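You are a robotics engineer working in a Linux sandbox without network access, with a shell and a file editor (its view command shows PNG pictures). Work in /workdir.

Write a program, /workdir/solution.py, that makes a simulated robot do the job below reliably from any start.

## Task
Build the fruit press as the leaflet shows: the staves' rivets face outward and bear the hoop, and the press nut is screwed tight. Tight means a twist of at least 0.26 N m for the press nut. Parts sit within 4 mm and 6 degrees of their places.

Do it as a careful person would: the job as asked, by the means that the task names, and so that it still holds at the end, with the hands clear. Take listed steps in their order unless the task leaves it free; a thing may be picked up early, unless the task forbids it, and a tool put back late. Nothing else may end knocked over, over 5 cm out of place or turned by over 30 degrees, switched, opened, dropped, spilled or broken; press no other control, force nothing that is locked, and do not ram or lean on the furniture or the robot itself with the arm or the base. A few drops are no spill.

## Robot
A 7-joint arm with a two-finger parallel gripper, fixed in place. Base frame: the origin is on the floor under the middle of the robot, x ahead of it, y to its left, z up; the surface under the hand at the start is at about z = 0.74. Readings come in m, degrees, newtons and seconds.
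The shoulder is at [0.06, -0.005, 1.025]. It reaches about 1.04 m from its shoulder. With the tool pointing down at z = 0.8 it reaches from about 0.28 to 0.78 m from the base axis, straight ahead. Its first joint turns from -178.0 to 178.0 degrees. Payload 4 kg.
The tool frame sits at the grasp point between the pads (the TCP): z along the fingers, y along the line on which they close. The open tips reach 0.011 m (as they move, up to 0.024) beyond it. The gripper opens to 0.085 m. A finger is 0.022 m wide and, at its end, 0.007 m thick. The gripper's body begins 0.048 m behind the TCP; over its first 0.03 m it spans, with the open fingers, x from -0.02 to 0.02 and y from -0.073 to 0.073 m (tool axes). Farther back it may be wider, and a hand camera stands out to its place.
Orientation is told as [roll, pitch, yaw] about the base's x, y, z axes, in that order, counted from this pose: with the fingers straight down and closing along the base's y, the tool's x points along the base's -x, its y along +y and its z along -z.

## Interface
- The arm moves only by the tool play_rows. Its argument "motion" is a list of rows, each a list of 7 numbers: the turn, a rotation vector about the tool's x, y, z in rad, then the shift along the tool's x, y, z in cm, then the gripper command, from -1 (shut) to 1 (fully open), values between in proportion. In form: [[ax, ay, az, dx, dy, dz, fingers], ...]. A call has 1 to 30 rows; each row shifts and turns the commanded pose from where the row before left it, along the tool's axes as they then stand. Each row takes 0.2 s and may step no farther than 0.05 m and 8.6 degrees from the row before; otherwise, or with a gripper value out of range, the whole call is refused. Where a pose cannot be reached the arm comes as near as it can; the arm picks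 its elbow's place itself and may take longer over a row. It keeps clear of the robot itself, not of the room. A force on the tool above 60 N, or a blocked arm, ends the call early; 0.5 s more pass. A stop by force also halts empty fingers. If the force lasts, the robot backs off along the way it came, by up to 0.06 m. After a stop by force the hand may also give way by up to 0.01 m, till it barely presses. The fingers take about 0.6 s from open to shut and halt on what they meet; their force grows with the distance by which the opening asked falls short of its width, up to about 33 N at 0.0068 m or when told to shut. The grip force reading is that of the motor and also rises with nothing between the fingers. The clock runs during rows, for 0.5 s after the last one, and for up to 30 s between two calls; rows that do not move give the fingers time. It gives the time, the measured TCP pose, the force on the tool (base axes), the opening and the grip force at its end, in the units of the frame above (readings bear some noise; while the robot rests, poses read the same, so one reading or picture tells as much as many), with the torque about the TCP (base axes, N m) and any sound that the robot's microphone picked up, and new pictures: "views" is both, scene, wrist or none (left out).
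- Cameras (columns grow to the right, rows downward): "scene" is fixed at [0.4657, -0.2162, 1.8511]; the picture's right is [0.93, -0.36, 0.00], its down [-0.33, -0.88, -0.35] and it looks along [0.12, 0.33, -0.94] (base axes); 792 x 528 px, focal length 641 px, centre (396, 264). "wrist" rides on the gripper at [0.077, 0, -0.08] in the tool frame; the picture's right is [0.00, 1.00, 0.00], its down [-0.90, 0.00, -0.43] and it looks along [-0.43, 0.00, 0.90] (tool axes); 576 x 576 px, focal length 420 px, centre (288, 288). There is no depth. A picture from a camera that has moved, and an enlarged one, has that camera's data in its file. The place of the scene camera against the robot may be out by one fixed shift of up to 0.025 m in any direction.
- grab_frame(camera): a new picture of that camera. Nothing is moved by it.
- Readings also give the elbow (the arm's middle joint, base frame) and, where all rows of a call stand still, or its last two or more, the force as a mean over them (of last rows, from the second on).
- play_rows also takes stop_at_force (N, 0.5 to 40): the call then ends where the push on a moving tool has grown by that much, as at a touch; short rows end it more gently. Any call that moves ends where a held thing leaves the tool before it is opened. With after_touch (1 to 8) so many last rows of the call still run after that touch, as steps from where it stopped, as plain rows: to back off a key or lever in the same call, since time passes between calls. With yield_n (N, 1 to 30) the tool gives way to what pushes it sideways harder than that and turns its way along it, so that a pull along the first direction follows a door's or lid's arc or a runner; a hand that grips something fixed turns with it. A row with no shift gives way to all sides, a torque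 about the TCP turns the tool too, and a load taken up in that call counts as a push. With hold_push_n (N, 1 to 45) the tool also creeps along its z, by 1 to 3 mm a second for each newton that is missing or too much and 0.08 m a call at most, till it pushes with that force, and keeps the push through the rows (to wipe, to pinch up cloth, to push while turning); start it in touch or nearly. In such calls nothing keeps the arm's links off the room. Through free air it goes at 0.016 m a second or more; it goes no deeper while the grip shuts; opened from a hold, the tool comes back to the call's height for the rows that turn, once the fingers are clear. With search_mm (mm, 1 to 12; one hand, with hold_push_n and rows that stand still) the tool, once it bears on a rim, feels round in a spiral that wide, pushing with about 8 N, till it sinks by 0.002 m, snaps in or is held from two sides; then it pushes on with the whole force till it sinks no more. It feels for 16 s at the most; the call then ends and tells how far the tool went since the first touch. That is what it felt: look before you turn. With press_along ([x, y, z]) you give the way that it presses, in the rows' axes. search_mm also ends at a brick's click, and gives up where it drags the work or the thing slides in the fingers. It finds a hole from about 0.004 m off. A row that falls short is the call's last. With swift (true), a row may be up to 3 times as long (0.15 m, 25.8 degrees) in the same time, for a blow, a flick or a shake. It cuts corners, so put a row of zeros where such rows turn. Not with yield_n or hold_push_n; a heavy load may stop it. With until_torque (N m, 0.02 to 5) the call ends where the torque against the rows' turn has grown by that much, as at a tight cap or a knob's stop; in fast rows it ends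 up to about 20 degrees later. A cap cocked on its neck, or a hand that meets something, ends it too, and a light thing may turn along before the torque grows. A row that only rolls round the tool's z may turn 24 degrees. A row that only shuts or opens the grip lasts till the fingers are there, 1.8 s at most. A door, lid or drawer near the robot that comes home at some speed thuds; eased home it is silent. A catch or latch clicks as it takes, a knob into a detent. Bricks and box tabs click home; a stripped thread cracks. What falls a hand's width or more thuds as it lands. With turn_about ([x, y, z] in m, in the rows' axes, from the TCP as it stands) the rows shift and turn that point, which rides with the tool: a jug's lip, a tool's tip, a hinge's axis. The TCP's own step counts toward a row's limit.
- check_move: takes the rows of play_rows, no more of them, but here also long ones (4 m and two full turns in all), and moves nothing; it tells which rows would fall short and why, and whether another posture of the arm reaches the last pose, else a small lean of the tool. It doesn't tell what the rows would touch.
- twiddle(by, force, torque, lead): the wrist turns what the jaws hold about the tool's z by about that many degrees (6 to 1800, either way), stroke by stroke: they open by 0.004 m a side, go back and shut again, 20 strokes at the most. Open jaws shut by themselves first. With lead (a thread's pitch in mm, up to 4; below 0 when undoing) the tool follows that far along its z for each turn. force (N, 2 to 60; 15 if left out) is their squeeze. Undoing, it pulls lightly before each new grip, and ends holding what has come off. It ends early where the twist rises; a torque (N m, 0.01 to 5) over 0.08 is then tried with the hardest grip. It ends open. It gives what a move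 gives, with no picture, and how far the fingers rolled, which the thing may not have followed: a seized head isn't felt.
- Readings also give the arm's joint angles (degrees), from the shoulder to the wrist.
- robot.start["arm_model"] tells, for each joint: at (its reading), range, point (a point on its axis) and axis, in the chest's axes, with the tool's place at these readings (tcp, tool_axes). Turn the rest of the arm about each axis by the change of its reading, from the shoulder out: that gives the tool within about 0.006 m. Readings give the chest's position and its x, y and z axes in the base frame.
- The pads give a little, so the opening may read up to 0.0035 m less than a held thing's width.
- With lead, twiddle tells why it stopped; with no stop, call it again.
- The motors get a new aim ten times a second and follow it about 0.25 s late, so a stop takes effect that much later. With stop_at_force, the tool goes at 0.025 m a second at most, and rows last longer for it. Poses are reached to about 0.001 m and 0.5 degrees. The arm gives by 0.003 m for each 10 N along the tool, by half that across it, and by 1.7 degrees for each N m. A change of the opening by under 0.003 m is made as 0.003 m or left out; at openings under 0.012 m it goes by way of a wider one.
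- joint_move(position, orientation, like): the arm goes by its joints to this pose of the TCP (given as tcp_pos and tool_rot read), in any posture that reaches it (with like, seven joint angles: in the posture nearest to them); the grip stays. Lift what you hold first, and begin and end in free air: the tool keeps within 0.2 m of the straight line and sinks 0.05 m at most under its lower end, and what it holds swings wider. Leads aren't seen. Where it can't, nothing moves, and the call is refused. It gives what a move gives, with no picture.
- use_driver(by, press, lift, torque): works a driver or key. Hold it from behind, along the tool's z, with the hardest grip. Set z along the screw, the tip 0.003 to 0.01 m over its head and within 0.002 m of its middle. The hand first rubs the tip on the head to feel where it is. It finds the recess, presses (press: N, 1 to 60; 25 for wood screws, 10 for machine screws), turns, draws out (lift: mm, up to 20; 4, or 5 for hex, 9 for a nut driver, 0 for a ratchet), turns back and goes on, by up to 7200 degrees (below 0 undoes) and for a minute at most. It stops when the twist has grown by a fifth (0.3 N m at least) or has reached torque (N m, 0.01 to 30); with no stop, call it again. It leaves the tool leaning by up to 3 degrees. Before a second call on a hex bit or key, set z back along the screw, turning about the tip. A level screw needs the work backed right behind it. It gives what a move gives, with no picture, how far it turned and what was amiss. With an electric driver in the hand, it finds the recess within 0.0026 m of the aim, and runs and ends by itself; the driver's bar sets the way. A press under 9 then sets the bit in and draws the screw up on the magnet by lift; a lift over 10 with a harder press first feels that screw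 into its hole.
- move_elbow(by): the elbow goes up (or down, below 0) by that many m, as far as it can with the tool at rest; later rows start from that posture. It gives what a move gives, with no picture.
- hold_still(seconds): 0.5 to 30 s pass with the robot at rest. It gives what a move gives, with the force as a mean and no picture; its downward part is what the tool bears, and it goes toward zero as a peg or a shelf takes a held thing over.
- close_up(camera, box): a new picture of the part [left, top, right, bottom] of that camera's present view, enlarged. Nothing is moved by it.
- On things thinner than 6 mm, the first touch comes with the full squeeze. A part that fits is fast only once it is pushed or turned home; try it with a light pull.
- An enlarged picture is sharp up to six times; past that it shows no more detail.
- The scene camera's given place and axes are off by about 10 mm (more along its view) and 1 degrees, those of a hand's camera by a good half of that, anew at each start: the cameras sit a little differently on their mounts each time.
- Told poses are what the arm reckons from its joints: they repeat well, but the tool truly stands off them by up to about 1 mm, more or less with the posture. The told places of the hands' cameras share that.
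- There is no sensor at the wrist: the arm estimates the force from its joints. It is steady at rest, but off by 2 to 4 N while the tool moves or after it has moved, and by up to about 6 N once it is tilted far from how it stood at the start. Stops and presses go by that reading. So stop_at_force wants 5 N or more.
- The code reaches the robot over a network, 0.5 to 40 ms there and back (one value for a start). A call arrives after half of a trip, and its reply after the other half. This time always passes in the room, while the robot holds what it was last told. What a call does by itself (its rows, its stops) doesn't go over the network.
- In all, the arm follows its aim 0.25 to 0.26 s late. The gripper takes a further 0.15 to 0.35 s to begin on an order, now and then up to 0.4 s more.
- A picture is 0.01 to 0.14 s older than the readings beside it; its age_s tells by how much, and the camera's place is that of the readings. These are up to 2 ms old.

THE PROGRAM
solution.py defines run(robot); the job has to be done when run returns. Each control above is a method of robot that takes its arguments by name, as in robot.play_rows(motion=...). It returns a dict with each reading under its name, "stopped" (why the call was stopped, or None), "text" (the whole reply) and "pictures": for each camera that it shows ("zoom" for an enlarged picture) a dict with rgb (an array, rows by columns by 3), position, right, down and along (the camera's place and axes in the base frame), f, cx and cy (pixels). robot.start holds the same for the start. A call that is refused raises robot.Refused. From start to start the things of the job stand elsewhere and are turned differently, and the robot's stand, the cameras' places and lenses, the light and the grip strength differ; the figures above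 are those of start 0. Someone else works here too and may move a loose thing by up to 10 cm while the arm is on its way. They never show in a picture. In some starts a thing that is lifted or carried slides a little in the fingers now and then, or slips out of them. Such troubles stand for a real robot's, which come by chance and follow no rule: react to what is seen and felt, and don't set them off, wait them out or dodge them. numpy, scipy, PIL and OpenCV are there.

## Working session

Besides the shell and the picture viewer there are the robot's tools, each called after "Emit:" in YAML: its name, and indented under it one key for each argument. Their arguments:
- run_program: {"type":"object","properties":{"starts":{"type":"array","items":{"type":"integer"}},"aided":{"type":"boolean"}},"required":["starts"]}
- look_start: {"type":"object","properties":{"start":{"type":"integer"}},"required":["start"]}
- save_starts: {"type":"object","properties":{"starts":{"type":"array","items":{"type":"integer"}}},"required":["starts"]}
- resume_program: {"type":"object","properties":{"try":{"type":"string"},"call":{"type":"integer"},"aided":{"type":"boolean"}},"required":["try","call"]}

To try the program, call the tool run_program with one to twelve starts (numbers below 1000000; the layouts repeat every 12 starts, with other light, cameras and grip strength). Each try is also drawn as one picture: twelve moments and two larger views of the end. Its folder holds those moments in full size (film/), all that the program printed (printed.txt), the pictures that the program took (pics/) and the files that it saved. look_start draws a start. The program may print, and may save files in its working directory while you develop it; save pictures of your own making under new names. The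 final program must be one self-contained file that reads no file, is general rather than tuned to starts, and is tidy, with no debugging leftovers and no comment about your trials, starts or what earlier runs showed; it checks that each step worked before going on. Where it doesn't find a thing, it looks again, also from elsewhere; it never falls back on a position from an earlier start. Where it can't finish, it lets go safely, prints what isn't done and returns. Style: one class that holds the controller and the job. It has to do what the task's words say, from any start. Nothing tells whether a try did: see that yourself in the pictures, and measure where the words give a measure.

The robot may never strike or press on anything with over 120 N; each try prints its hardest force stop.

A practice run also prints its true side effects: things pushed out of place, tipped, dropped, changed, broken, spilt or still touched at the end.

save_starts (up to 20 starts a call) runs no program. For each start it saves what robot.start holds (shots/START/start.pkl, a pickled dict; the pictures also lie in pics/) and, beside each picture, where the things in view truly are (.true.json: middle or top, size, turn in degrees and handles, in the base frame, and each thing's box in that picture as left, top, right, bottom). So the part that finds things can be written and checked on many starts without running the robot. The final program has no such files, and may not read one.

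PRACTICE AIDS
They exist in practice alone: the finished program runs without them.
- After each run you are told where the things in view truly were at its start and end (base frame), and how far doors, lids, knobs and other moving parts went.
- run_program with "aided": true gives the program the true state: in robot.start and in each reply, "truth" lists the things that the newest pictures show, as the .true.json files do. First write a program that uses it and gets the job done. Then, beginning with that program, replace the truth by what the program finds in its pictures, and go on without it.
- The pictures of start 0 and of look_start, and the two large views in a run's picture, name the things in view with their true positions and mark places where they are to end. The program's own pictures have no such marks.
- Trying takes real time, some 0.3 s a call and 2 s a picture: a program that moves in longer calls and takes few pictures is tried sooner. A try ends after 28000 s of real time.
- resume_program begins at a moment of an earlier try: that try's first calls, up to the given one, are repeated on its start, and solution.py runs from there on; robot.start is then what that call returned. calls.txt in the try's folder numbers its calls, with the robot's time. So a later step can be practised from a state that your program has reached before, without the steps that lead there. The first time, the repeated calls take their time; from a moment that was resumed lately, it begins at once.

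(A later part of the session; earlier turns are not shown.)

```bash
cd /workdir && cat src/55_plan* && cat src/45_grasps*
```

```text
    # ------------------------------------------------------------ planning

    def headroom(self, kind, T, cloud):
        """How far a part has to rise from T to be well above what stands close by."""
        skin = apply(T, SHAPES[kind].cloud)
        near = cloud[np.abs(cloud[:, :2] - T[:2, 3]).max(1) < 0.15]
        close = np.isfinite(cKDTree(skin[::3, :2]).query(near[:, :2], distance_upper_bound=0.04)[0])
        return max(0.045, near[close, 2].max(initial=0) + 0.024 - skin[:, 2].min())

    def site(self, kind, T, cloud, name, cost=0.0, entry=0.0, drop=0.0, lifts=None):
        """A place where a part lies or may be put.

        entry is how far above T the part first meets what guides it, and drop how far below T it comes to rest."""
        far = np.linalg.norm(cloud[:, :2] - T[:2, 3], axis=1)
        cloud = cloud[far < np.interp(cloud[:, 2] - self.press[2, 3], (-0.03, 0.1), (0.2, 0.5))]
        lifts = lifts or [Z * self.headroom(kind, T, cloud)]
        return Record(kind=kind, T=T, name=name, cost=cost, entry=entry, drop=drop, lifts=lifts, cloud=cloud, known={})

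    def things_near(self, part, reach):
        near = [p for p in without(self.parts, [part]) if apart(p.T, part.T)[0] < reach]
        return [self.fixtures()] + [shapes_of([p]) for p in near]

    def source(self, part, T):
        """The site from which a loose part is taken if it lies at T; None if it cannot be lifted there."""
        first = way_out(part.kind, T, self.things_near(part, 0.22 + apart(T, part.T)[0]))
        if first is None:
            return None
        cloud = self.world([part]).cloud
        rise = self.headroom(part.kind, shift(*first) @ T, cloud) - 0.012
        return self.site(part.kind, T, cloud, 'source', lifts=[first, first + rise * Z])

    def vacant(self, part, T, margin):
        """Whether the part could come down to T without touching a loose part."""
        solids = shapes_of(p for p in without(self.loose(), [part]) if apart(p.T, T)[0] < 0.3)
        return all(gap_between(part.kind, shift(z=z) @ T, solids) > margin for z in (0, 0.02, 0.04, 0.07, 0.1))

    def seats(self, kind):
        """The places of a kind of part in the press; those of the blocks follow the plate's pegs."""
        base = self.base
        for plate in self.fitted('plate') if kind == 'block' else []:
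            base = pose((*plate.T[:2, 3], self.press[2, 3])) @ turn(Z, heading(plate.T[:3, 0]))
        return seats_of(kind, base)

    def goal_sites(self, part):
        """The free places of a part in the press, in each way that it may be turned there."""
        kind, cloud, sites = part.kind, self.world([part]).cloud, []
        taken = [p.T[:3, 3] for p in without(self.fitted(kind), [part])]
        drop, lead = WASHER_DROP * (kind == 'washer'), PLATE_LEAD * (kind == 'plate')
        for T in self.seats(kind):
            others = np.linalg.norm(np.reshape(taken, (-1, 3)) - T[:3, 3], axis=1)
            if others.min(initial=1) > 0.015 and self.vacant(part, T, MM):
                entry = (SEATS[kind][1] - SEATS[kind][0]) * MM + underside(kind, T) - drop
                site = self.site(kind, shift(z=drop) @ T @ turn(Z, lead), cloud, 'press', entry=entry, drop=drop)
                sites += [changed(site, T=site.T @ R, cost=0.3 * (R[2, 2] * part.T[2, 2] < -0.5))
                          for R in likenesses(kind)]
        return sites

    def rack_sites(self, part):
        """The free slots of the racks, for a stave with its rivet end up; toward the robot if it could not be seen."""
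        cloud, sites = self.world([part]).cloud, []
        for x, y in RACK_SLOTS:
            T = self.press @ shift(x * MM, y * MM, BOARD + 55 * MM)
            elsewhere = part is self.held or part.T[2, 2] < 0.9 or apart(part.T, T)[0] > 0.015
            if elsewhere and self.vacant(part, T, 6 * MM):
                site = self.site('stave', T, cloud, 'rack', 1.5 * (part.inspected and not part.sure), RACK_TOP - BOARD)
                sites += [site, changed(site, T=T @ turn(Z, np.pi), cost=0.0)]
        return sites

    def flat_sites(self, part, attitudes, margin=0.008):
        """Roomy spots in easy reach on the bare board or table, for a part in each attitude and turned all round."""
        kind, cloud, sites = part.kind, self.world([part]).cloud, []
        spots = apply(self.press, [(x, y, 0) for x in steps(0.52, 0.02) for y in steps(0.2, 0.02) + 0.06])
        spots[:, 2] = ground(self.press, spots)
        obstacles = cKDTree(cloud[:, :2])
        for R, k in itertools.product(attitudes, range(12)):
            R = turn(Z, k * np.pi / 6) @ R
            outline_points = apply(R, SHAPES[kind].cloud)[::len(SHAPES[kind].cloud) // 30, :2]
            room = obstacles.query(spots[:, None, :2] + outline_points, distance_upper_bound=0.1)[0].min(1)
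            awkward = np.abs(np.linalg.norm(spots[:, :2], axis=1) - 0.56) / 0.2 + 3 * np.exp(-room / 0.025)
            awkward += (spots[:, 2] < self.press[2, 3] + BOARD) * 0.3
            for i in peaks(spots, (room > margin) / (1 + awkward), 0.12, 3):
                T = pose(spots[i] + Z * (underside(kind, R) + 3 * MM)) @ R
                sites.append(self.site(kind, T, cloud, 'flat', 0.5 * awkward[i], drop=3 * MM))
        return sites

    def rough_costs(self, site, poses):
        """For many grasps at once, a lower bound of what it costs to use them at a site."""
        tools = site.T @ poses
        leans = np.arccos(np.clip(-tools[:, 2, 2], -1, 1))
        reach = np.linalg.norm(tools[:, :3, 3] - self.arm.lengths[2] * tools[:, :3, 2] - self.arm.shoulder, axis=1)
        possible = (leans < STEEPEST) & (reach < 0.985 * sum(self.arm.lengths[:2]))
        return np.where(possible, site.cost + (leans / rad(65)) ** 2, np.inf)

    def access(self, site, grasp, width):
        """How deep a grasp may go at a site with a wide and with a narrow gap, and what reaching there costs."""
        T = site.T @ grasp
        key = (np.rint(T * 2000).astype(int).tobytes(), width)
        if key not in site.known:
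            site.known[key] = self.try_access(site, T, width) or (-1, -1, np.inf)
        return site.known[key]

    def try_access(self, site, T, width, gap=NARROW_GAP):
        """The same for a pose of the tool; None if the hand or the arm has no room there."""
        span = apply(T, hand_corners(width))
        margin = GROUND_MARGINS.get(site.kind, 1.5 * MM)
        depth = ((span[:, 2] - ground(self.press, span) - margin) / -T[2, 2]).min()
        local = apply(inv(T), site.cloud)
        heights, local = site.cloud[local[:, 2] > -0.3, 2], local[local[:, 2] > -0.3]
        narrow = min(depth, free_depth(local, width, gap))
        if narrow < DEPTHS[0]:
            return None
        there = T @ shift(z=min(narrow, 0.015))
        reached = [posture(self.arm, P) for P in (there, there @ shift(z=-STANDOFF), shift(*site.lifts[-1]) @ there)]
        if any(q is None or effort(q, reached[0][0]) > 1.2 for q, _ in reached):
            return None
        _, elbow, wrist = forward(self.arm, reached[0][0])
        forearm = shape(drums=np.r_[(elbow + wrist) / 2, unit(elbow - wrist), self.arm.lengths[1] / 2 + 0.04, 0.06])
        if distances(site.cloud[site.cloud[:, 2] > wrist[2] - 0.08], forearm).min(initial=1) < 0.01:
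            return None
        above = local[heights > span[:, 2].min() - 0.03]
        for a, b in zip([np.zeros(3)] + site.lifts, site.lifts):
            for share in spread(0, 1, 0.009 / np.linalg.norm(b - a))[1:]:
                narrow = min(narrow, free_depth(above - (a + share * (b - a)) @ T[:3, :3], width, gap))
        cost = 0.5 * max(strain for _, strain in reached)
        cost += 0.5 * sum(apart(T, P)[1] < rad(12) and (np.abs(apply(inv(T), P[:3, 3])) < (0.01, 0.01, 0.04)).all()
                          for P in self.mishaps) ** 2
        if site.entry:
            cost += min(self.blindness(site, T @ shift(z=min(narrow, 0.008)), width) / (0.5 * MM), 6)
        return min(narrow, free_depth(local, width, WIDE_GAP)), narrow, cost

    def blindness(self, site, tool, width):
        """How far out the wrist camera may be about where the held part's foot is, just before it enters its guide."""
        raised = shift(z=site.entry + 7 * MM)
        tool, T = raised @ tool, raised @ site.T
        view = Record(eye=tool @ self.mount, **self.lens, hand=placed(hand_in_view(width), tool))
        blockers = join(placed(only(RING, 'drums'), self.base),
                        *[placed(only(SHAPES[p.kind], 'boxes'), p.T) for p in self.fitted()])
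        t = trace(placed(only(body_of(site.kind), 'wire', 'rods', 'balls', 'boxes', 'drums'), T), view, blockers)

        def slides(points):
            swing = np.cross(tool[:3, 1], points - tool[:3, 3])
            return np.stack(np.broadcast_arrays(swing, tool[:3, 0], tool[:3, 2]), -2)

        J = dot(slides(t.points), ways_across(view, t)[:, None])
        foot = slides(T[:3, 3] - Z * underside(site.kind, T))[:, :2]
        certainty = J.T @ J / (0.5 * MM) ** 2 + np.diag(np.array([0.1, 0.005, 0.005]) ** -2)
        return np.sqrt(np.trace(foot.T @ np.linalg.inv(certainty) @ foot))

    def transfer(self, source, targets, ceiling, onward=None, grasps=None):
        """The cheapest way, below the ceiling, to take a part from its source to one of the targets with one grasp.

        onward(target) is the cost of going on from there."""
        grasps, later = grasps or grasps_of(source.kind), {}
        least = grasps.costs.min(1)
        taking = least + self.rough_costs(source, grasps.poses)
        bounds = np.array([taking + self.rough_costs(t, grasps.poses) for t in targets]).reshape(-1, len(least))
        queue = [(bounds[t, g], 0, t, g) for t, g in zip(*np.nonzero(bounds < ceiling))]
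        heapq.heapify(queue)
        while queue:
            cost, stage, t, g = heapq.heappop(queue)
            if cost > ceiling:
                break
            wide, narrow, extra = self.access(source, grasps.poses[g], grasps.widths[g])
            limit = 1.0
            if stage:
                _, limit, more = self.access(targets[t], grasps.poses[g], grasps.widths[g])
                extra += more
            holds = np.where(DEPTHS <= min(narrow, limit), grasps.costs[g] + 0.6 * (DEPTHS > wide), np.inf)
            depth = DEPTHS[np.argmin(holds)]
            if stage == 3 or (stage == 2 and onward is None):
                return Record(source=source, target=targets[t], grasp=grasps.poses[g] @ shift(z=depth),
                              width=grasps.widths[g], gap=WIDE_GAP if depth <= wide else NARROW_GAP, cost=cost)
            if stage == 2:
                later[t] = later[t] if t in later else onward(targets[t])
                extra += later[t]
            cost = bounds[t, g] - least[g] + holds.min() + extra
            if cost < ceiling:
                heapq.heappush(queue, (cost, stage + 1, t, g))
        return None

    def upright_sites(self, part):
        """Places where a part can wait, the right way up, for a better grasp."""
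        if part.kind == 'stave':
            return self.rack_sites(part)
        return self.flat_sites(part, [UPSIDE_DOWN if part.T[2, 2] < 0 and part.kind not in ONE_WAY_UP else np.eye(4)])

    def lying_sites(self, part):
        return self.flat_sites(part, LYING.get(part.kind, []))

    def onward(self, targets, ceiling, otherwise=np.inf):
        """A function that tells what it costs to go on from a site to the best of the targets."""
        def cost(site):
            move = self.transfer(changed(site, T=shift(z=-site.drop) @ site.T, cost=0.0), targets, ceiling)
            return 0.25 * move.cost if move else otherwise
        return cost

    def at_rest(self, part, T, things):
        """The pose in which a part that has slid to T comes to lie."""
        if part.kind != 'stave':
            return T
        R = LYING['stave'][int(T[2, 1] < 0)]
        height = ground(self.press, T[:3, 3]) + underside('stave', R)
        flat = shift(*T[:2, 3], height) @ turn(Z, heading(T[:3, 2]) - heading(R[:3, 2])) @ R
        return flat if min(gap_between('stave', flat, s) for s in things) > -MM else T

    def crowding(self, part, cloud):
        """A function that tells how hemmed in, or how far off, the part would be at a pose."""
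        heights = cloud[:, 2] - self.press[2, 3]
        trees = {level: [cKDTree(cloud[heights > level + above, :2]) for above in (3 * MM, 25 * MM)]
                 for level in (TABLE, BOARD)}

        def cost(T):
            points = apply(T, SHAPES[part.kind].cloud[::7])[:, :2]
            low, tall = trees[BOARD if ground(self.press, T[:3, 3]) > self.press[2, 3] + TABLE + MM else TABLE]
            near = np.exp(-low.query(points)[0] / 0.012) + np.exp(-tall.query(points)[0] / 0.03)
            crosswise = abs(np.cross(T[:3, 2], unit(T[:3, 3] * (1, 1, 0)))[2])
            return near.mean() + max(np.hypot(*T[:2, 3]) - 0.68, 0) / 0.2 * (0.6 + crosswise)
        return cost

    def pushes(self, part):
        """The pushes that the hand has room for, with how much freer each leaves the part, the best first."""
        things, cloud, options = self.things_near(part, 0.35), self.world([part]).cloud, []
        crowding, chance = self.crowding(part, cloud), np.random.default_rng(part.moves)
        back = inv(self.press)
        brink = min(TABLE_FRONT + 0.04, apply(back, part.T[:3, 3])[1] - 3 * MM)
        for spot, inward, way in push_lines(part.kind, part.T):
            poses = list(itertools.islice(sliding(part.kind, part.T, spot, inward, way, things), 24))
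            for count in (n for n in (2, 3, 5, 8, 12, 17, 24) if n <= len(poses)):
                after = self.at_rest(part, poses[count - 1], things)
                if apply(back, after[:3, 3])[1] > brink:
                    top = min(spot[2], apply(after @ inv(part.T), spot)[2])
                    options.append(Record(gain=crowding(part.T) - crowding(after) - 0.7 * count * PUSH_STEP,
                                          line=(*spot[:2], round(top, 3), *way),
                                          slide=way * (count * PUSH_STEP + RUN_UP), after=after))

        @functools.cache
        def tools(line):
            way = np.array(line[3:])
            return [(tool, free_slide(tool, way, cloud)) for tool in pushing_poses(part.kind, part.T, line[:3], way)]

        for push in sorted(options, key=lambda push: chance.uniform(0, 0.03 * part.moves) - push.gain):
            site = self.site(part.kind, part.T, cloud, 'push', lifts=[push.slide])
            for tool in (tool for tool, room in tools(push.line) if room >= np.linalg.norm(push.slide)):
                _, depth, cost = self.try_access(site, tool, 0.0, 0.0) or (-1, -1, np.inf)
                if depth >= 0 and cost < 1.5:
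                    yield changed(push, part=part, grasp=inv(part.T) @ tool, way='push')
                    break

    def freeing_push(self, part):
        """A push along the ground after which a part can be grasped."""
< truncated lines 252-316 >
...nf:
                return sites[np.argmin(costs)]
        raise RuntimeError(f'there is nowhere to put the {self.held.kind} down')

    def grasp_cost(self, site, grasp, width):
        """What it costs to be at a site with a grasp that is no longer free to choose."""
        cost = self.rough_costs(site, grasp[None])[0]
        _, depth, more = self.access(site, grasp, width) if cost < np.inf else (-1, -1, 0)
        return cost + more if depth > -1.5 * MM else np.inf


# ---------------------------------------------------------------- grasps
# A grasp is a line along which the hand comes in. Its pose has the fingertips level with an anchor in the part;
# the depth is how far they go on past it.

DEPTHS = np.arange(-12, 37) * MM
WIDE_GAP, NARROW_GAP = 7 * MM, 3.5 * MM
STEEPEST, STANDOFF = rad(68), 0.07
RUN_UP, PUSH_STEP = 3 * MM, 6 * MM


def pinch(width, anchors, xs, zs, cost=0.0, at=np.eye(4)):
    """A way to close on a part along the y axis of the frame at; xs and zs span the patch that the pads can touch."""
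    patch = np.stack(np.meshgrid(spread(*xs, 2.0), [0], spread(*zs, 1.5)), -1).reshape(-1, 3)
    anchors = [np.array([x, 0, z]) * MM for x, z in anchors]
    return Record(width=width * MM, anchors=anchors, patch=patch * MM, cost=cost, at=at)


def all_round(width, heights, zs, sideways=(0,)):
    anchors = list(itertools.product(sideways, heights))
    return [pinch(width, anchors, (0, 0), zs, at=turn(Z, k * np.pi / 12)) for k in range(12)]


PINCHES = {
    'drain tube': all_round(26, (-32, -16, 0, 16, 32), (-42, 42)),
    'stave': [pinch(30, [(0, z) for z in (-44, -30, -15, 0, 15, 30, 44)], (-3, 3), (-53, 53), at=turn(Z, np.pi / 2)),
              pinch(9, [(0, z) for z in (-44, -20, 0, 44)], (-13, 13), (-53, 53))]
             + [pinch(7, [(0, 0)], (0, 0), (-3, 3), 2.0, frame(RIVET, Y, X) @ turn(Z, k * np.pi / 6))
                for k in range(6)],
    'hoop': [pinch(12, [(side * 86, 0), (side * 90, 0)], sorted((side * 73, side * 96)), (-7, 7)) for side in (-1, 1)]
            + [pinch(4, [(0, 0)], (-8, 8), (-9, 9), 1.0, turn(Z, k * np.pi / 6) @ shift(y=70.2 * MM))
               for k in range(12)],
    'plate': all_round(32, (4, 10), (-4, 16)),
    'block': [pinch(54, [(0, z) for z in (-8, 0, 8)], (-9, 9), (-16, 16), at=turn(Z, np.pi / 2)),
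              pinch(22, [(x, z) for x in (-14, 0, 14) for z in (-8, 0, 8)], (-25, 25), (-16, 16)),
              pinch(36, [(0, z) for z in (-14, 0, 14)], (-9, 9), (-25, 25), at=frame((0, 0, 0), X, Y))],
    'thrust disc': all_round(58, (0,), (-6, 6), (-5, 0, 5)),
    'washer': all_round(36, (0,), (-1.5, 1.5), (-5, 0, 5)),
    'press nut': all_round(32, (0, 8), (-15, 15))
                 + [pinch(10, [(side * 31, 0)], sorted((side * 17, side * 46)), (0, 0), 1.0,
                          shift(z=NUT_BAR) @ turn(X, k * np.pi / 12)) for side in (-1, 1) for k in range(12)],
}
# A heavy part sags in a poor hold.
HEFT = {'hoop': 2.5}


@functools.cache
def hand_front(width, gap):
    """For each mm of the tool's x and y, how far ahead the hand reaches, with a margin, as it closes from this gap."""
    spots = np.stack(np.meshgrid(np.arange(-110, 111), np.arange(-110, 111), [0], indexing='ij'), -1)[:, :, 0] * MM
    front = np.full(spots.shape[:2], -9.0)
    margins = np.array([1.4, 1.4, 2, 2, 2] * 2 + [4] * 7) * MM
    for opening in spread(width + 4.4 * MM, width + 2 * gap, 3 * MM) if gap else [width]:
        hand = hand_at(opening)
        for box, margin in zip(hand.boxes, margins):
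            axes = box[3:12].reshape(3, 3)
            start, way = (spots - box[:3]) @ axes.T, axes[:, 2] + 1e-9
            a, b = (-box[12:] - margin - start) / way, (box[12:] + margin - start) / way
            enter, leave = np.minimum(a, b).max(-1), np.maximum(a, b).min(-1)
            front = np.maximum(front, np.where(enter < leave, leave + fingertip(width) - fingertip(opening), -9))
    for drum in hand.drums:
        covered = np.linalg.norm(spots, axis=-1) < drum[7] + 6 * MM
        front = np.maximum(front, np.where(covered, drum[2] + drum[6] + 6 * MM, -9))
    return front


@functools.cache
def hand_corners(width):
    """The corners of the hand as it closes on this width, with some room round those behind the fingers."""
    points = np.concatenate([corners(hand_at(width + 2 * gap)) for gap in (0, WIDE_GAP)])
    return points + np.outer(points[:, 2] < -0.04, 4 * MM * Z)


def free_depth(local, width, gap):
    """How far the hand can go on along its axis before it comes too near the points, given in the tool's frame."""
    cells = np.clip(np.rint(local[:, :2] / MM).astype(int) + 110, 0, 220)
    return (local[:, 2] - hand_front(width, gap)[cells[:, 0], cells[:, 1]]).min(initial=9.0)


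def hold_costs(patch, middle, tip):
    """How poor the hold is at each depth, for a patch and the part's middle given in the tool's frame."""
    patch = patch[np.abs(patch[:, 0]) < 11 * MM][:, ::2]
    past = tip + DEPTHS[:, None] - patch[:, 1]
    inside = np.minimum(np.minimum(past, 34 * MM - past), 11 * MM - np.abs(patch[:, 0]))
    share = (inside > 0) / np.maximum((inside > 0).sum(1, keepdims=True), 1)
    centre = share @ patch
    radius = (share * np.linalg.norm(patch - centre[:, None], axis=2)).sum(1)
    bite, lever = inside.max(1, initial=0), np.linalg.norm(centre - middle[::2], axis=1)
    on_pad = np.abs(tip + DEPTHS - centre[:, 1] - 12 * MM)
    cost = 2 * MM / (radius + MM) * (1 + lever / (50 * MM)) + 5 * np.exp(-bite / (2 * MM)) + on_pad / (60 * MM)
    return np.where(bite > 1.2 * MM, cost, np.inf)


def grasp_table(kind, rows):
    """Poses in the part's frame, widths, and costs at each depth, of the grasps that the part leaves room for."""
    for grasp, width, costs in rows:
        costs[DEPTHS > free_depth(apply(inv(grasp), SHAPES[kind].cloud), width, WIDE_GAP)] = np.inf
    rows = [row for row in rows if row[2].min() < 6]
    return Record(poses=np.reshape([r[0] for r in rows], (-1, 4, 4)), widths=[r[1] for r in rows],
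                  costs=np.reshape([r[2] for r in rows], (-1, len(DEPTHS))))


@functools.cache
def grasps_of(kind):
    """The grasps that hold a part in a known way."""
    rows = []
    for p in PINCHES[kind]:
        for anchor, flip, k in itertools.product(p.anchors, (0, np.pi), range(24)):
            local = shift(*anchor) @ turn(Y, k * np.pi / 12) @ turn(Z, flip) @ shift(z=-fingertip(p.width))
            costs = hold_costs(apply(inv(local), p.patch), inv(p.at @ local)[:3, 3], fingertip(p.width))
            rows.append((p.at @ local, p.width, p.cost + costs * HEFT.get(kind, 1)))
    return grasp_table(kind, rows)


def level_jaws(at, azimuth, slant):
    """The tool's pose at a point, with its jaws level and its axis leaning by the slant."""
    return pose(at) @ turn(Z, azimuth) @ pose(axes=DOWN) @ turn(Y, slant)


def rough_grasps(kind, T, widest):
    """Grasps with level jaws that take a part as it happens to lie, and may turn it as they close."""
    skin, rows = apply(T, SHAPES[kind].cloud), []
    anchors = apply(T, [z * Z for z in ((-0.03, 0, 0.03) if kind in ('stave', 'drain tube') else (0,))])
    for anchor, k, slant in itertools.product(anchors, range(36), rad([-50, -35, -20, 0, 20, 35, 50])):
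        G = level_jaws(anchor, k * np.pi / 18, slant)
        local = apply(inv(G), skin)
        lane = np.abs(local[:, 0]) < 13 * MM
        across = local[lane, 1]
        width = np.round(np.ptp(across) / (2 * MM)) * 2 * MM
        if width <= min(widest, FULL_OPENING - 2 * WIDE_GAP):
            lower_side = min(skin[lane][side > side.max() - 3 * MM, 2].mean() for side in (across, -across))
            below = DEPTHS * np.cos(slant) + 11 * MM * abs(np.sin(slant)) + min(lower_side - anchor[2] + MM, 0)
            lever = np.linalg.norm(anchor - T[:3, 3])
            costs = width / 0.03 + lever / 0.06 + 3 * np.exp(-below / (4 * MM)) + below / 0.1
            grasp = inv(T) @ G @ shift(0, across.min() + np.ptp(across) / 2, -fingertip(width))
            rows.append((grasp, width, np.where(below > 2.4 * MM, costs, np.inf)))
    return grasp_table(kind, rows)


# An upturned plate stands on its hub. Wide jaws round its rim tip it up as they close, till its far side is down.
TIPPING = rad(27)
TIPPED = shift(-16 * MM, 0, 16 * MM) @ turn(Y, TIPPING) @ shift(16 * MM, 0, -16 * MM)
RIM_GRASPS = Record(poses=np.array([frame((54 * MM, 0, -10 * MM), -X, side * Y) for side in (-1, 1)]),
                    widths=[FULL_OPENING - 2 * WIDE_GAP] * 2, costs=np.tile(np.where(DEPTHS, np.inf, 0), (2, 1)))


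def push_lines(kind, T):
    """The ways to push a part along the ground: the spot on its side, the way into that side, and the push's way."""
    skin = apply(T, SHAPES[kind].cloud) - T[:3, 3]
    length = heading(T[:3, 2 if abs(T[2, 2]) < 0.7 else 0])
    for side, share in itertools.product(length + np.arange(4) * np.pi / 2, (0, 0.45, -0.45, 0.85, -0.85)):
        depths, offsets = skin @ bearing(side), skin @ bearing(side + np.pi / 2)
        miss = np.abs(offsets - share * np.abs(offsets).max())
        lane = miss < miss.min() + 4 * MM
        face = skin[lane & (depths < depths[lane].min() + 4 * MM)]
        for angle in rad([0, 30, -30]):
            yield T[:3, 3] + np.r_[face[:, :2].mean(0), face[:, 2].max()], bearing(side), bearing(side + angle)


def sliding(kind, T, spot, inward, way, things):
    """The poses of a pushed part, one for each step, till it jams among the things or turns off the fingertip."""
    left, turned, P = np.cross(Z, way), 0.0, T
    lever = (spot - T[:3, 3]) * (1, 1, 0)
    lever -= left * np.clip(lever @ left, -6 * MM, 6 * MM)
    drag = 0.8 * np.linalg.norm((SHAPES[kind].cloud @ T[:2, :3].T), axis=1).max()
    while apply(turn(Z, turned), inward) @ way > np.cos(rad(45)):
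        arm = apply(turn(Z, turned), lever)
        spins = np.cross(arm, way)[2] * PUSH_STEP / (drag ** 2 + arm @ arm) + rad([0, 1, -1, 2.5, -2.5, 4, -4])
        tip = P[:3, 3] + arm
        options = ((spin, shift(*tip + way * PUSH_STEP) @ turn(Z, spin) @ shift(*-tip) @ P) for spin in spins)
        spin, P = next(((spin, Q) for spin, Q in options if passable(kind, T, things, [Q], 0)), (0, None))
        if P is None:
            return
        turned += spin
        yield P


def pushing_poses(kind, T, spot, way):
    """Poses, the better ones first, from which the shut fingertips can push a part below the spot, with a run-up."""
    skin = apply(T, SHAPES[kind].cloud)
    heights = (min(spot[2] - 7 * MM, skin[:, 2].min() + 8 * MM), spot[2] - 3 * MM)
    slants = rad([0, 20, -20, 40, -40, 55, -55])
    for oblique, height, slant, k in itertools.product((0, 0.5), heights, slants, range(4)):
        tool = level_jaws((*spot[:2], height), heading(way) + (k + oblique) * np.pi / 2, slant)
        tool, back = tool @ shift(11 * MM * np.sign(tool[2, 0].round(3)), 0, -fingertip(0)), 0.01
        while back < 0.035 and (gap := distances(apply(inv(tool), skin + back * way), hand_at(0)).min()) < RUN_UP:
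            back += RUN_UP - gap + 0.3 * MM
        if back < 0.035 and tool[:3, 2] @ way > -0.7:
            yield shift(*-back * way) @ tool


def free_slide(tool, way, cloud):
    """How far the shut hand can go this way from a pose, with room to draw back anywhere along it."""
    local, gone = apply(inv(tool), cloud[np.linalg.norm(cloud - tool[:3, 3] - 0.08 * way, axis=1) < 0.25]), 0.0
    while gone < 0.2 and free_depth(local - gone * way @ tool[:3, :3], 0.0, 0.0) >= 0:
        gone += PUSH_STEP
    return gone - PUSH_STEP


# ---------------------------------------------------------------- where parts go

# Height of each part's middle when it is set down in the press (the nut on the start of the thread),
# and the height at which its underside first meets what guides it.
SEATS = {'drain tube': (20.5, 154), 'stave': (33, 0), 'hoop': (70.5, 88), 'plate': (79, 154), 'block': (93, 82),
         'thrust disc': (117, 154), 'washer': (124.5, 154), 'press nut': (152.7, 154)}
TIGHT_NUT, PITCH = 141 * MM, 2 * MM
TIGHT_TWIST = 0.62
# The nut drags the plate round a little as it becomes tight, so the plate is set down turned the other way.
PLATE_LEAD = rad(2.7)
# The fingers reach below the thin washer, so it is let go a little above its seat.
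WASHER_DROP = 5 * MM
# The fingertips keep off the ground, except that they have to bear on it to catch the edge of the washer.
GROUND_MARGINS = {'washer': -2 * MM}
# A rough grasp of a stave that is wider than this swings it a long way round.
NARROW_GRASP = 47 * MM
UPSIDE_DOWN = turn(X, np.pi)
ONE_WAY_UP = ('stave', 'plate', 'press nut')
# How parts come to rest on their sides.
LYING = {'stave': [turn(X, np.pi / 2), turn(X, rad(-85.7))], 'drain tube': [turn(X, np.pi / 2)],
         'block': [turn(X, np.pi / 2), turn(Y, np.pi / 2)], 'press nut': [turn(X, np.pi / 2), turn(X, -np.pi / 2)]}


def seats_of(kind, press):
    """The places of this kind of part in the press."""
    middle = press @ shift(z=SEATS[kind][0] * MM)
    if kind == 'stave':
        return [middle @ turn(Z, k * np.pi / 5) @ shift(y=SOCKET_RADIUS) for k in range(10)]
    return [middle @ shift(y=side * 32 * MM) for side in (-1, 1)] if kind == 'block' else [middle]


def likenesses(kind, count=24):
    """The turns under which a part fits its place as well as before."""
    spins = {'stave': 1, 'hoop': 2, 'plate': 2, 'block': 2}.get(kind, count)
    flips = [np.eye(4)] if kind in ONE_WAY_UP else [np.eye(4), UPSIDE_DOWN]
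    return [turn(Z, 2 * np.pi * k / spins) @ flip for flip in flips for k in range(spins)]


def underside(kind, T):
    """How far a part reaches below its middle."""
    return -(SHAPES[kind].cloud @ T[2, :3]).min()


def passable(kind, T, things, poses, room):
    """Whether a part can go from T through the poses and gain this room from the things that it is not seated in."""
    for s in things:
        gap = gap_between(kind, T, s)
        rubs = (gap_between(kind, P, s) < min(gap - 1.2 * MM + 0.15 * (P - T)[2, 3], room) for P in poses)
        if gap > -5 * MM and any(rubs):
            return False
    return True


def way_out(kind, T, things):
    """The shift after which a part can rise straight up from among the things; None if it is pinned."""
    slants = [bearing(a * np.pi / 4) * np.sin(b) + Z * np.cos(b) for b in rad([30, 60, 82]) for a in range(8)]
    firsts = [0.012 * Z] + [way * far for far in (0.025, 0.05, 0.08) for way in slants]
    for room, first in itertools.product((3 * MM, 0.5 * MM), firsts):
        moves = [first * share for share in (0.2, 0.4, 0.7, 1)] + [first + z * Z for z in np.arange(0.008, 0.07, 0.008)]
        if passable(kind, T, things, [shift(*move) @ T for move in moves], room):
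            return first
    return None


# Where to try a part that does not go in at once: mm along and across the camera's line of sight.
PROBES = [(0, 0), (0, 0), (1.6, 0), (-1.6, 0), (0, 1.3), (0, -1.3), (3.2, 0), (-3.2, 0),
          (2, 2), (-2, -2), (2, -2), (-2, 2)]
MOST_STEPS = 150
```

```bash
cd /workdir && cat src/36_parts* 
```

```text
def board_tint(views, press):
    """The log colour of the bare grey board."""
    spots = apply(press, [(x, y, BOARD) for x in steps(0.42, 0.02) for y in steps(0.14, 0.02) if np.hypot(x, y) > 0.13])
    seen = [(view, project(view, spots)[0]) for view in views]
    return np.median(np.concatenate([sample(view.light, pixels[in_sight(view, pixels)]) for view, pixels in seen]), 0)


def in_sight(view, pixels, margin=2):
    return within(view, pixels, margin) & (sample(hand_mask(view), pixels) > 0)


def showing(views, point, most=12):
    """The views that have the point in sight, the sharpest first."""
    scales = []
    for view in views:
        pixel, depth = project(view, point[None])
        scales.append((view.f / depth * in_sight(view, pixel, 10))[0])
    return [views[k] for k in np.argsort(scales)[::-1][:most] if scales[k] > 0]


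def finish_mask(view, finish):
    """Where a view shows this finish."""
    if finish not in view.maps:
        red, green, blue = np.moveaxis(cv2.GaussianBlur(view.light, (0, 0), 0.8) - view.grey, 2, 0)
        warm, yellow = red - green, green - blue
        if finish == 'dotted':
            grey = view.light.mean(2)
            size = int(view.f * 0.017) // 2 * 2 + 1
            strokes = [np.ones((1, size)), np.ones((size, 1)), np.eye(size - 2), np.eye(size - 2)[::-1]]
            pit = np.min([cv2.morphologyEx(grey, cv2.MORPH_BLACKHAT, k.astype(np.uint8)) for k in strokes], 0)
            dots = (pit > 0.1) & (pit >= cv2.dilate(pit, np.ones((3, 3), np.uint8))) & (warm < 0.36)
            mask = cv2.boxFilter(dots.astype(np.float32), -1, (4 * size, 4 * size), normalize=False) > 2.5
        else:
            mask = {'pale wood': (warm > 0.12) & (warm < 0.45) & (yellow > 0.17) & (green > -1.15),
                    'brown wood': (warm > 0.24) & (warm < 0.56) & (yellow > 0.14) & (green < -0.1),
                    'wood': (warm > 0.1) & (yellow > 0.1), 'red': warm > 0.44,
                    'iron': (np.abs(warm) < 0.17) & (np.abs(yellow) < 0.17) & (green < -0.3),
                    'brass': (warm > 0.06) & (warm < 0.36) & (yellow > 0.22)}[finish]
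        view.maps[finish] = mask.astype(np.uint8)
    return view.maps[finish]


def likeness(finish, views, points, blockers=None, trust=0.0):
    """For each row of points, the share of their sightings that show this finish."""
    total, count = np.full(len(points), float(trust)), np.full(len(points), 1e-3 + trust)
    for view in views:
        rows = np.flatnonzero(within(view, project(view, points.mean(1))[0], -60))
        pixels = project(view, points[rows])[0]
        seen = in_sight(view, pixels)
        if blockers is not None:
            seen[seen] = ~hidden(points[rows][seen], view.eye[:3, 3], blockers)
        total[rows] += (sample(finish_mask(view, finish), pixels) * seen).sum(1)
        count[rows] += seen.sum(1)
    return total / count


def segments(view, press):
    """The straight edges of a view that lie over the table: the rays to their ends and the normals of their planes."""
    if 'segments' not in view.maps:
        detector = cv2.createLineSegmentDetector(cv2.LSD_REFINE_STD, 0.8, 0.6, 1.0)
        found = detector.detect(np.ascontiguousarray(view.rgb[..., 0]))[0]
        ends = np.zeros((0, 2, 2)) if found is None else found.reshape(-1, 2, 2).astype(float)
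        middles, along = ends.mean(1), ends[:, 1] - ends[:, 0]
        spots = on_level(view, middles, press[2, 3] + BOARD)
        length = np.linalg.norm(along, axis=1) * project(view, spots)[1] / view.f
        local = apply(inv(press), spots)
        keep = (length > 0.013) & (sample(hand_mask(view), middles) > 0)
        keep &= (np.abs(local[:, :2] - (0, 0.07)) < (0.75, 0.36)).all(1)
        across = unit(along[:, ::-1] * (1, -1)) * 2.5
        sides = sample(view.light, np.stack([middles + across, middles - across]))
        keep &= (sides[..., 0] - sides[..., 2]).max(0) > 0.35
        ends = rays(view, ends[keep])
        view.maps['segments'] = ends, unit(np.cross(ends[:, 0], ends[:, 1]))
    return view.maps['segments']


def crossings(a, b, press):
    """The lines in space, as pairs of ends, that an edge of the view a and one of the view b may both show."""
    (ends_a, planes_a), (ends_b, planes_b) = segments(a, press), segments(b, press)
    from_a, from_b = a.eye[:3, 3], b.eye[:3, 3]
    depths = (planes_b @ (from_b - from_a)) / (ends_a @ planes_b.T + 1e-12)
    heights = from_a[2] + depths * ends_a[..., 2:] - press[2, 3]
    fine = ((heights > TABLE - 12 * MM) & (heights < 0.1)).all(1) & (np.abs(planes_a @ planes_b.T) < 0.96)
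    i, j = np.nonzero(fine)
    line = from_a + depths[i, :, j][..., None] * ends_a[i]
    other_depths = (planes_a[i] @ (from_a - from_b))[:, None] / (dot(ends_b[j], planes_a[i, None]) + 1e-12)
    other = from_b + ends_b[j] * other_depths[..., None]
    length, way = np.linalg.norm(line[:, 1] - line[:, 0], axis=1), unit(line[:, 1] - line[:, 0])
    low, high = np.sort(dot(other - line[:, :1], way[:, None]), 1).T
    shared, whole = np.minimum(high, length) - np.maximum(low, 0), np.maximum(high, length) - np.minimum(low, 0)
    keep = (shared > 0.014) & (shared > 0.55 * whole) & (whole < 0.12)
    span = np.c_[np.minimum(low, 0), np.maximum(high, length)]
    return (line[:, :1] + span[..., None] * way[:, None])[keep]


def mean_support(views, points, tangents, tolerance, facing=None):
    """Edge support over all views for each row of points; facing(eye) tells which of them can be seen from there."""
    total, count = np.zeros(len(points)), np.full(len(points), 0.8 * points.shape[1])
    for view in views:
        rows = np.flatnonzero(within(view, project(view, points.mean(1))[0], -30))
        if len(rows):
            value, seen = support(view, points[rows], tangents[rows], tolerance)
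            weight = seen if facing is None else seen * facing(view.eye[:3, 3], rows)
            total[rows] += (value * weight).sum(1)
            count[rows] += weight.sum(1)
    return total / count


def lines_in_space(views, press, known, most):
    """The best supported straight edges that are not those of the known shapes."""
    pairs = itertools.combinations(views, 2)
    lines = np.concatenate([np.zeros((0, 2, 3))] + [crossings(a, b, press) for a, b in pairs])
    if not len(lines):
        return []
    way, length = unit(lines[:, 1] - lines[:, 0]), np.linalg.norm(lines[:, 1] - lines[:, 0], axis=1)
    points = lines[:, :1] + (lines[:, 1:] - lines[:, :1]) * np.linspace(0.08, 0.92, 5)[:, None]
    apart_from_known = cKDTree(known.cloud).query(points, distance_upper_bound=4.5 * MM)[0]
    keep = np.isinf(apart_from_known).mean(1) > 0.3
    lines, way, length, points = lines[keep], way[keep], length[keep], points[keep]
    worth = mean_support(views, points, np.broadcast_to(way[:, None], points.shape), 0.8 * MM)
    worth = worth * (worth > 0.17) * np.sqrt(length)
    chosen = []
    while len(chosen) < most and len(worth) and worth.max() > 0:
        k = np.argmax(worth)
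        chosen.append(lines[k])
        offset = lines - lines[k].mean(0)
        along = offset @ way[k]
        beside = np.linalg.norm(offset - along[..., None] * way[k], axis=2).max(1)
        worth[(beside < 4 * MM) & (np.abs(along.mean(1)) < 0.5 * length[k] + 0.25 * length)] = 0
    return chosen


def box_support(views, centres, axes, half, tolerance):
    """Edge support of many boxes of one size; the rows of axes are each box's own axes."""
    spots, ways, faces = [], [], []
    for k, i, j in itertools.product(range(3), (-1, 1), (-1, 1)):
        n1, n2 = i * np.eye(3)[(k + 1) % 3], j * np.eye(3)[(k + 2) % 3]
        count = int(np.clip(round(half[k] / 0.011), 1, 4))
        for along in (np.arange(count) + 0.5) / count * 2 - 1:
            spots.append((n1 + n2) * (half - 0.4 * MM) + np.eye(3)[k] * half * along)
            ways.append(np.eye(3)[k])
            faces.append((n1, n2))
    spots, faces = np.array(spots), np.array(faces)

    def facing(eye, rows):
        look = unit((axes[rows] @ (eye - centres[rows])[..., None])[..., 0])
        return np.maximum(look @ faces[:, 0].T, look @ faces[:, 1].T) > 0.15

    return mean_support(views, centres[:, None] + spots @ axes, np.array(ways) @ axes, tolerance, facing)


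def boxes_on(line, half, edges, press):
    """Centres and axes of the boxes above the ground that have the line in an edge along one of the given axes."""
    way, length = unit(line[1] - line[0]), np.linalg.norm(line[1] - line[0])
    level = unit(np.cross(way, Z if abs(way[2]) < 0.9 else X))
    centres, axes = [np.zeros((0, 3))], [np.zeros((0, 3, 3))]
    for k in edges:
        spare = 2 * half[k] - length
        if -8 * MM < spare < 1.45 * half[k]:
            slides = np.linspace(-spare / 2, spare / 2, 1 if spare < 5 * MM else 2 if spare < 12 * MM else 4)
            roll, hand, slide = (g.reshape(-1, 1) for g in np.meshgrid(np.arange(24) * np.pi / 12, (-1, 1), slides))
            first = level * np.cos(roll) + np.cross(way, level) * np.sin(roll)
            second = np.cross(way, first)
            centres.append(line.mean(0) + way * slide + first * half[(k + 1) % 3] + hand * second * half[(k + 2) % 3])
            axes.append(np.roll(np.stack([np.broadcast_to(way, first.shape), first, second], 1), k, 1))
    centres, axes = np.concatenate(centres), np.concatenate(axes)
    tips = centres[:, None] + (np.array(list(itertools.product((-1, 1), repeat=3))) * half) @ axes
    lowest = np.where(apply(inv(press), tips)[..., 1] > TABLE_FRONT, tips[..., 2] - press[2, 3] - TABLE, 0).min(1)
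    keep = (lowest > -5 * MM) & (lowest < 0.085) & (centres[:, 2] > ground(press, centres))
    return centres[keep], axes[keep]


def peaks(places, scores, radius, most):
    """Indices of the best scores, no two of them from places nearer than the radius, and not too many from one spot."""
    scores, chosen = scores.copy(), []
    while len(chosen) < most and len(scores) and scores.max() > 0:
        chosen.append(np.argmax(scores))
        away = np.linalg.norm(places - places[chosen[-1]], axis=1)
        scores *= (away >= radius) * np.where(away < 0.035, 0.88, 1.0)
    return chosen


def box_guesses(kind, lines, views, press, most):
    """Likely poses of staves or blocks along the lines."""
    half = SHAPES[kind].boxes[0, 12:] + 0.7 * MM
    options = [boxes_on(line, half, (2,) if kind == 'stave' else (0, 1, 2), press) for line in lines]
    centres, axes = (np.concatenate(column) for column in zip((np.zeros((0, 3)), np.zeros((0, 3, 3))), *options))
    alike = likeness(FINISHES[kind], views, centres[:, None] + CORES[kind] @ axes)
    centres, axes, alike = centres[alike > 0.4], axes[alike > 0.4], alike[alike > 0.4]
    scores = box_support(views, centres, axes, half, 1.0 * MM) * alike
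    return [pose(centres[k], axes[k].T) for k in peaks(centres, scores * (scores > 0.1), 5 * MM, most)]


def climb(s, T, views, blockers, tilt, reach):
    """Improves the pose of a shape by trying many small changes, ever finer."""
    chance = np.random.default_rng(0)
    for share in (1.0, 0.7, 0.45, 0.3, 0.2):
        twists = chance.uniform(-1, 1, (300, 6)) * share * np.array([tilt, tilt, tilt, reach, reach, 1.5 * reach])
        twists[0], twists[1:60, :3] = 0, 0
        T, _ = best_of(s, T, views, twists, max(1.0 * MM, 0.45 * share * reach), blockers)
    return T


def round_guesses(kind, cells, views, press, blockers, most):
    """Likely poses of a round part that stands or lies on one of the cells."""
    s = SHAPES[kind]
    body = shape(wire=s.wire[:len(s.wire) - len(MARKS.get(kind, shape()).wire)], rods=s.rods[:1], drums=s.drums[:2])
    cells = np.c_[cells[:, :2], ground(press, cells)]
    cells = cells[likeness(FINISHES[kind], views, cells[:, None] + CORES[kind][:4] * (1, 1, 0) + 0.012 * Z) > 0.28]
    fallen = {'drain tube': [turn(Z, k * np.pi / 12) @ turn(Y, np.pi / 2) for k in range(12)], 'plate': [turn(X, np.pi)]}
    options = []
    for R, extra in itertools.product([np.eye(4)] + fallen.get(kind, []), (0, 0.008, 0.017)):
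        here = placed(body, R)
        points, tangents, _ = outline(here, 9.0 * Z)
        keep = np.flatnonzero(~hidden(points, 9.0 * Z, here))
        keep = keep[np.linspace(0, len(keep) - 1, 20).astype(int)]
        centres = cells + (extra - apply(R, s.cloud)[:, 2].min()) * Z
        ways = np.broadcast_to(tangents[keep], (len(cells), 20, 3))
        scores = mean_support(views, centres[:, None] + points[keep], ways, 2 * MM)
        best = np.argsort(-scores)[:300]
        scores = scores[best] * likeness(FINISHES[kind], views, centres[best, None] + apply(R, CORES[kind]))
        options += [(scores[k], shift(*centres[best[k]]) @ R) for k in peaks(centres[best], scores, 0.02, most)]
    guesses, tilt = [], min(0.45, 0.013 / np.linalg.norm(body.wire[:, :3], axis=1).max())
    for k in peaks(np.array([T[:3, 3] for _, T in options]), np.array([score for score, _ in options]), 0.012, most):
        T = options[k][1]
        near = showing(views, T[:3, 3], 9)
        if kind != 'press nut':
            T = climb(body, T, near, blockers, tilt, 0.006)
        if kind in MARKS:
            spins = np.c_[np.outer(rad(np.arange(0, 180, 2.5)), T[:3, 2]), np.zeros((72, 3))]
            T, _ = best_of(MARKS[kind], T, near, spins, (2.5 if kind == 'press nut' else 1.2) * MM)
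        if kind == 'press nut':
            T = climb(MARKS[kind], T, near, blockers, 0.2, 0.008) @ shift(z=NUT_BAR)
            rolls = [T @ turn(X, a) @ shift(z=-NUT_BAR) for a in np.arange(24) * np.pi / 12]
            guesses += sorted(rolls, key=lambda T: -rate(body, T, near, twist_grid(), 1.5 * MM)[0])[:3]
        else:
            guesses.append(T)
    return guesses


def body_of(kind):
    """A part as far as it can be fitted without knowing which end of it is which."""
    return SLAT if kind == 'stave' else SHAPES[kind]


def edge_credit(kind, T, views, blockers, trust=0.0):
    """How well the edges in the views bear out a part at this pose, from 0 to 1.

    trust is the credit if none is in sight. Either end of a stave counts for much."""
    here = placed(only(body_of(kind), 'wire', 'rods', 'balls', 'boxes', 'drums'), T)
    pulls = [edge_pulls(here, view, 0.8 * MM, blockers) for view in views]
    points, _, misses, clear = (np.concatenate(column) for column in zip(*pulls))
    values = np.minimum(clear / 0.45, 1) * np.exp(-0.5 * (misses / (0.7 * MM)) ** 2)
    total = (values.sum() + 12 * trust) / (len(values) + 12)
    if kind == 'stave':
        along = (points - T[:3, 3]) @ T[:3, 2]
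        ends = [(values[end].sum() + 5 * total) / (end.sum() + 6) for end in (along > 0.0535, along < -0.0535)]
        total = 0.5 * total + 0.3 * min(ends) + 0.2 * max(ends)
    return total


def credit(kind, T, views, blockers):
    """The same, if the colour is right too."""
    alike = likeness(FINISHES[kind], views, apply(T, CORES[kind])[None], blockers)[0]
    return edge_credit(kind, T, views, blockers) * min(1.0, alike / 0.8)


def neighbours_of(T, views, blockers):
    """Other poses of a stave that share edges with this one: slid along its length, or across by one side."""
    ends = shape(wire=SLAT.wire[np.abs(SLAT.wire[:, 5]) < 0.5], boxes=SLAT.boxes)
    slides = np.c_[np.zeros((61, 3)), np.outer(steps(0.045, 0.0015), T[:3, 2])]
    slid, _ = best_of(ends, T, views, slides, 0.8 * MM, blockers)
    rolls = [slid @ shift(x) @ turn(Z, a) @ shift(-x) for x in (-0.015, 0.015) for a in rad([-14, 14])]
    return [slid, slid @ shift(y=0.007), slid @ shift(y=-0.007)] + rolls


def gap_between(kind, T, solids):
    """From a part to the nearest of the solids; below zero where they overlap."""
    points = apply(T, body_of(kind).cloud)
    far = np.linalg.norm(solids.boxes[:, :3] - T[:3, 3], axis=1) - np.linalg.norm(solids.boxes[:, 12:], axis=1)
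    near = shape(boxes=solids.boxes[far < 0.11], drums=solids.drums)
    return distances(points, near).min()


# The ways round that a stave may be, for all that its outline tells.
FLIPS = [np.eye(4), turn(Z, np.pi), turn(X, np.pi), turn(Y, np.pi)]


def rivet_places(T, beyond=MM, along=0.0):
    return np.array([apply(T @ flip, RIVET + beyond * Y + along * Z) for flip in FLIPS])


def read_rivet(stave, views, known):
    """Adds up what the views show for and against each way round of a stave, and turns its pose the likeliest way.

    A rivet is a dark grey spot between light flanks."""
    spots = np.array([rivet_places(stave.T, MM, along * MM) for along in (0, 9, -9, 13, -13)])
    solids, signs = join(only(known, 'boxes', 'drums'), placed(only(SLAT, 'boxes'), stave.T)), stave.signs.copy()
    for view in views:
        pixels, depth = project(view, spots)
        colours = sample(view.light, pixels) - view.grey
        (red, green, _), flanks = colours[0].T, np.maximum(colours[1:3], colours[3:]).min(0)
        dark = np.minimum((-0.5 - green) / 0.25, (0.2 - red + green) / 0.1)
        distinct = np.clip(np.minimum((flanks[:, 1] - green - 0.25) / 0.35, (flanks[:, 0] + 0.4) / 0.15), 0, 1)
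        seen = in_sight(view, pixels[0]) & ~hidden(spots[0], view.eye[:3, 3], solids, -1.5 * MM)
        signs += seen * np.clip(0.3 / depth[0], 1, 1.5) * np.clip(dark, -1.5, distinct)
    gaps = distances(rivet_places(stave.T, 3 * MM), known)
    best = np.argmax(signs + 0.4 * (np.abs(gaps) < 1.5 * MM) - np.clip(-gaps / MM - 1.5, 0, 1.2) + [0.1, 0, 0, 0])
    stave.T, stave.signs = stave.T @ FLIPS[best], np.clip(signs[np.arange(4) ^ best], -5, 5)
    stave.sure = signs[best] > max(2.5 + stave.signs[1:].max(), -0.5)


def candidate(kind, T, views, known, reaches=(2.5, 1.5, 1.0, 0.8)):
    """A part fitted to the views from the pose T."""
    near = showing(views, T[:3, 3]) or views
    T, _ = fit(body_of(kind), T, near, reaches, known)
    return Record(kind=kind, T=T, views=near, credit=credit(kind, T, near, known), signs=np.zeros(4),
                  sure=kind != 'stave', fitted=False, inspected=False, moves=0, setbacks=0, searches=0)


def guided(kind, T):
    """Whether a part at this pose in the press's frame is in a rack's slot or on the spindle or pegs."""
    guides = {'stave': RACK_SLOTS, 'block': [(0, 32), (0, -32)], 'hoop': np.zeros((0, 2))}.get(kind, [(0, 0)])
    foot = T[:2, 3] - T[:2, 2] * np.sign(T[2, 2]) * 0.047 * (kind == 'stave')
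    return abs(T[2, 2]) > 0.98 and np.linalg.norm(np.array(guides) * MM - foot, axis=1).min(initial=1) < 6 * MM


def detect(views, press, known, wanted, centre, reach, hints, least_credit):
    """The parts that the views show within reach (along, across the board) of the centre.

    known: the shapes that are not looked for; wanted: at most how many of each kind;
    hints: parts as they were last known, which may have moved only a little."""
    middle = apply(inv(press), centre)
    cells = apply(press, [(middle[0] + x, middle[1] + y, 0)
                          for x in steps(reach[0], 0.004) for y in steps(reach[1], 0.004)])
    lines = lines_in_space(views, press, known, 260) if wanted.get('stave') or wanted.get('block') else []
    options, found = [], []
    for hint in hints:
        near = showing(views, hint.T[:3, 3], 8)
        starts = [climb(body_of(hint.kind), shift(z=z) @ hint.T, near, known, 0.2, 0.008) for z in (-0.012, 0, 0.012)]
        options += [candidate(hint.kind, T, views, known) for T in [hint.T] + starts]
    for kind, count in wanted.items():
        if count and kind in ('stave', 'block'):
            guesses = box_guesses(kind, lines, views, press, 24 + 10 * count)
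        else:
            guesses = round_guesses(kind, cells, views, press, known, 5) if count else []
        options += [candidate(kind, T, views, known) for T in guesses]

    def worth(o):
        place, gap = apply(inv(press), o.T[:3, 3]), gap_between(o.kind, o.T, known)
        if (np.abs(place - middle)[:2] > reach).any() or place[1] < TABLE_FRONT or len(o.views) < 2:
            return 0
        if gap < -2.8 * MM and not guided(o.kind, inv(press) @ o.T):
            return 0
        if o.kind in ('stave', 'block') and (distances(apply(o.T, CORES[o.kind]), known) < MM).sum() > 2:
            return 0
        lacking = wanted[o.kind] > sum(p.kind == o.kind for p in found)
        return o.credit * lacking * np.interp(gap, (3 * MM, 12 * MM), (1, 0.65))

    def promise(o):
        """A stave that fits poorly may do much better in one of the poses next to its own."""
        value = worth(o)
        return max(value, min(value + 0.15, 0.55)) if value and o.raw else value

    options = [changed(o, raw=o.kind == 'stave') for o in options]
    while options and max(values := [promise(o) for o in options]) >= least_credit:
        best = options[int(np.argmax(values))]
        options = [o for o, value in zip(options, values) if value and o is not best]
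        if best.raw:
            for _ in range(2):
                rivals = [candidate('stave', T, views, known) for T in neighbours_of(best.T, best.views, known)]
                best = max([best] + rivals, key=worth)
            options.append(changed(best, raw=False))
            continue
        found.append(best)
        known = join(known, placed(body_of(best.kind), best.T))
        for o in options:
            if apart(o.T, best.T)[0] < 0.13 and worth(o):
                o.credit = credit(o.kind, o.T, o.views, known)
    for part in found:
        if part.kind == 'stave':
            read_rivet(part, part.views, known)
    return found


def backdrop(views, press):
    """Walls round whatever large thing stands on the table behind the board, such as the leaflet."""
    grid = np.meshgrid(steps(0.8, 0.01), 0.33 + steps(0.15, 0.01), [TABLE], indexing='ij')
    spots, square = apply(press, np.stack(grid, -1)[:, :, 0]), np.ones((3, 3), np.uint8)
    margin = {'borderType': cv2.BORDER_CONSTANT, 'borderValue': 0}
    bare = likeness('pale wood', views, spots.reshape(-1, 1, 3)).reshape(spots.shape[:2]) > 0.4
    taken = cv2.morphologyEx((~bare).astype(np.uint8), cv2.MORPH_CLOSE, square)
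    taken = cv2.dilate(cv2.morphologyEx(taken, cv2.MORPH_OPEN, np.ones((11, 9), np.uint8), **margin), square)
    walls, roof = spots[taken > cv2.erode(taken, square, **margin)], spots[::2, ::2][taken[::2, ::2] > 0] + 0.3 * Z
    return shape(cloud=np.concatenate([walls + z * Z for z in np.arange(0.005, 0.31, 0.015)] + [roof]))
```

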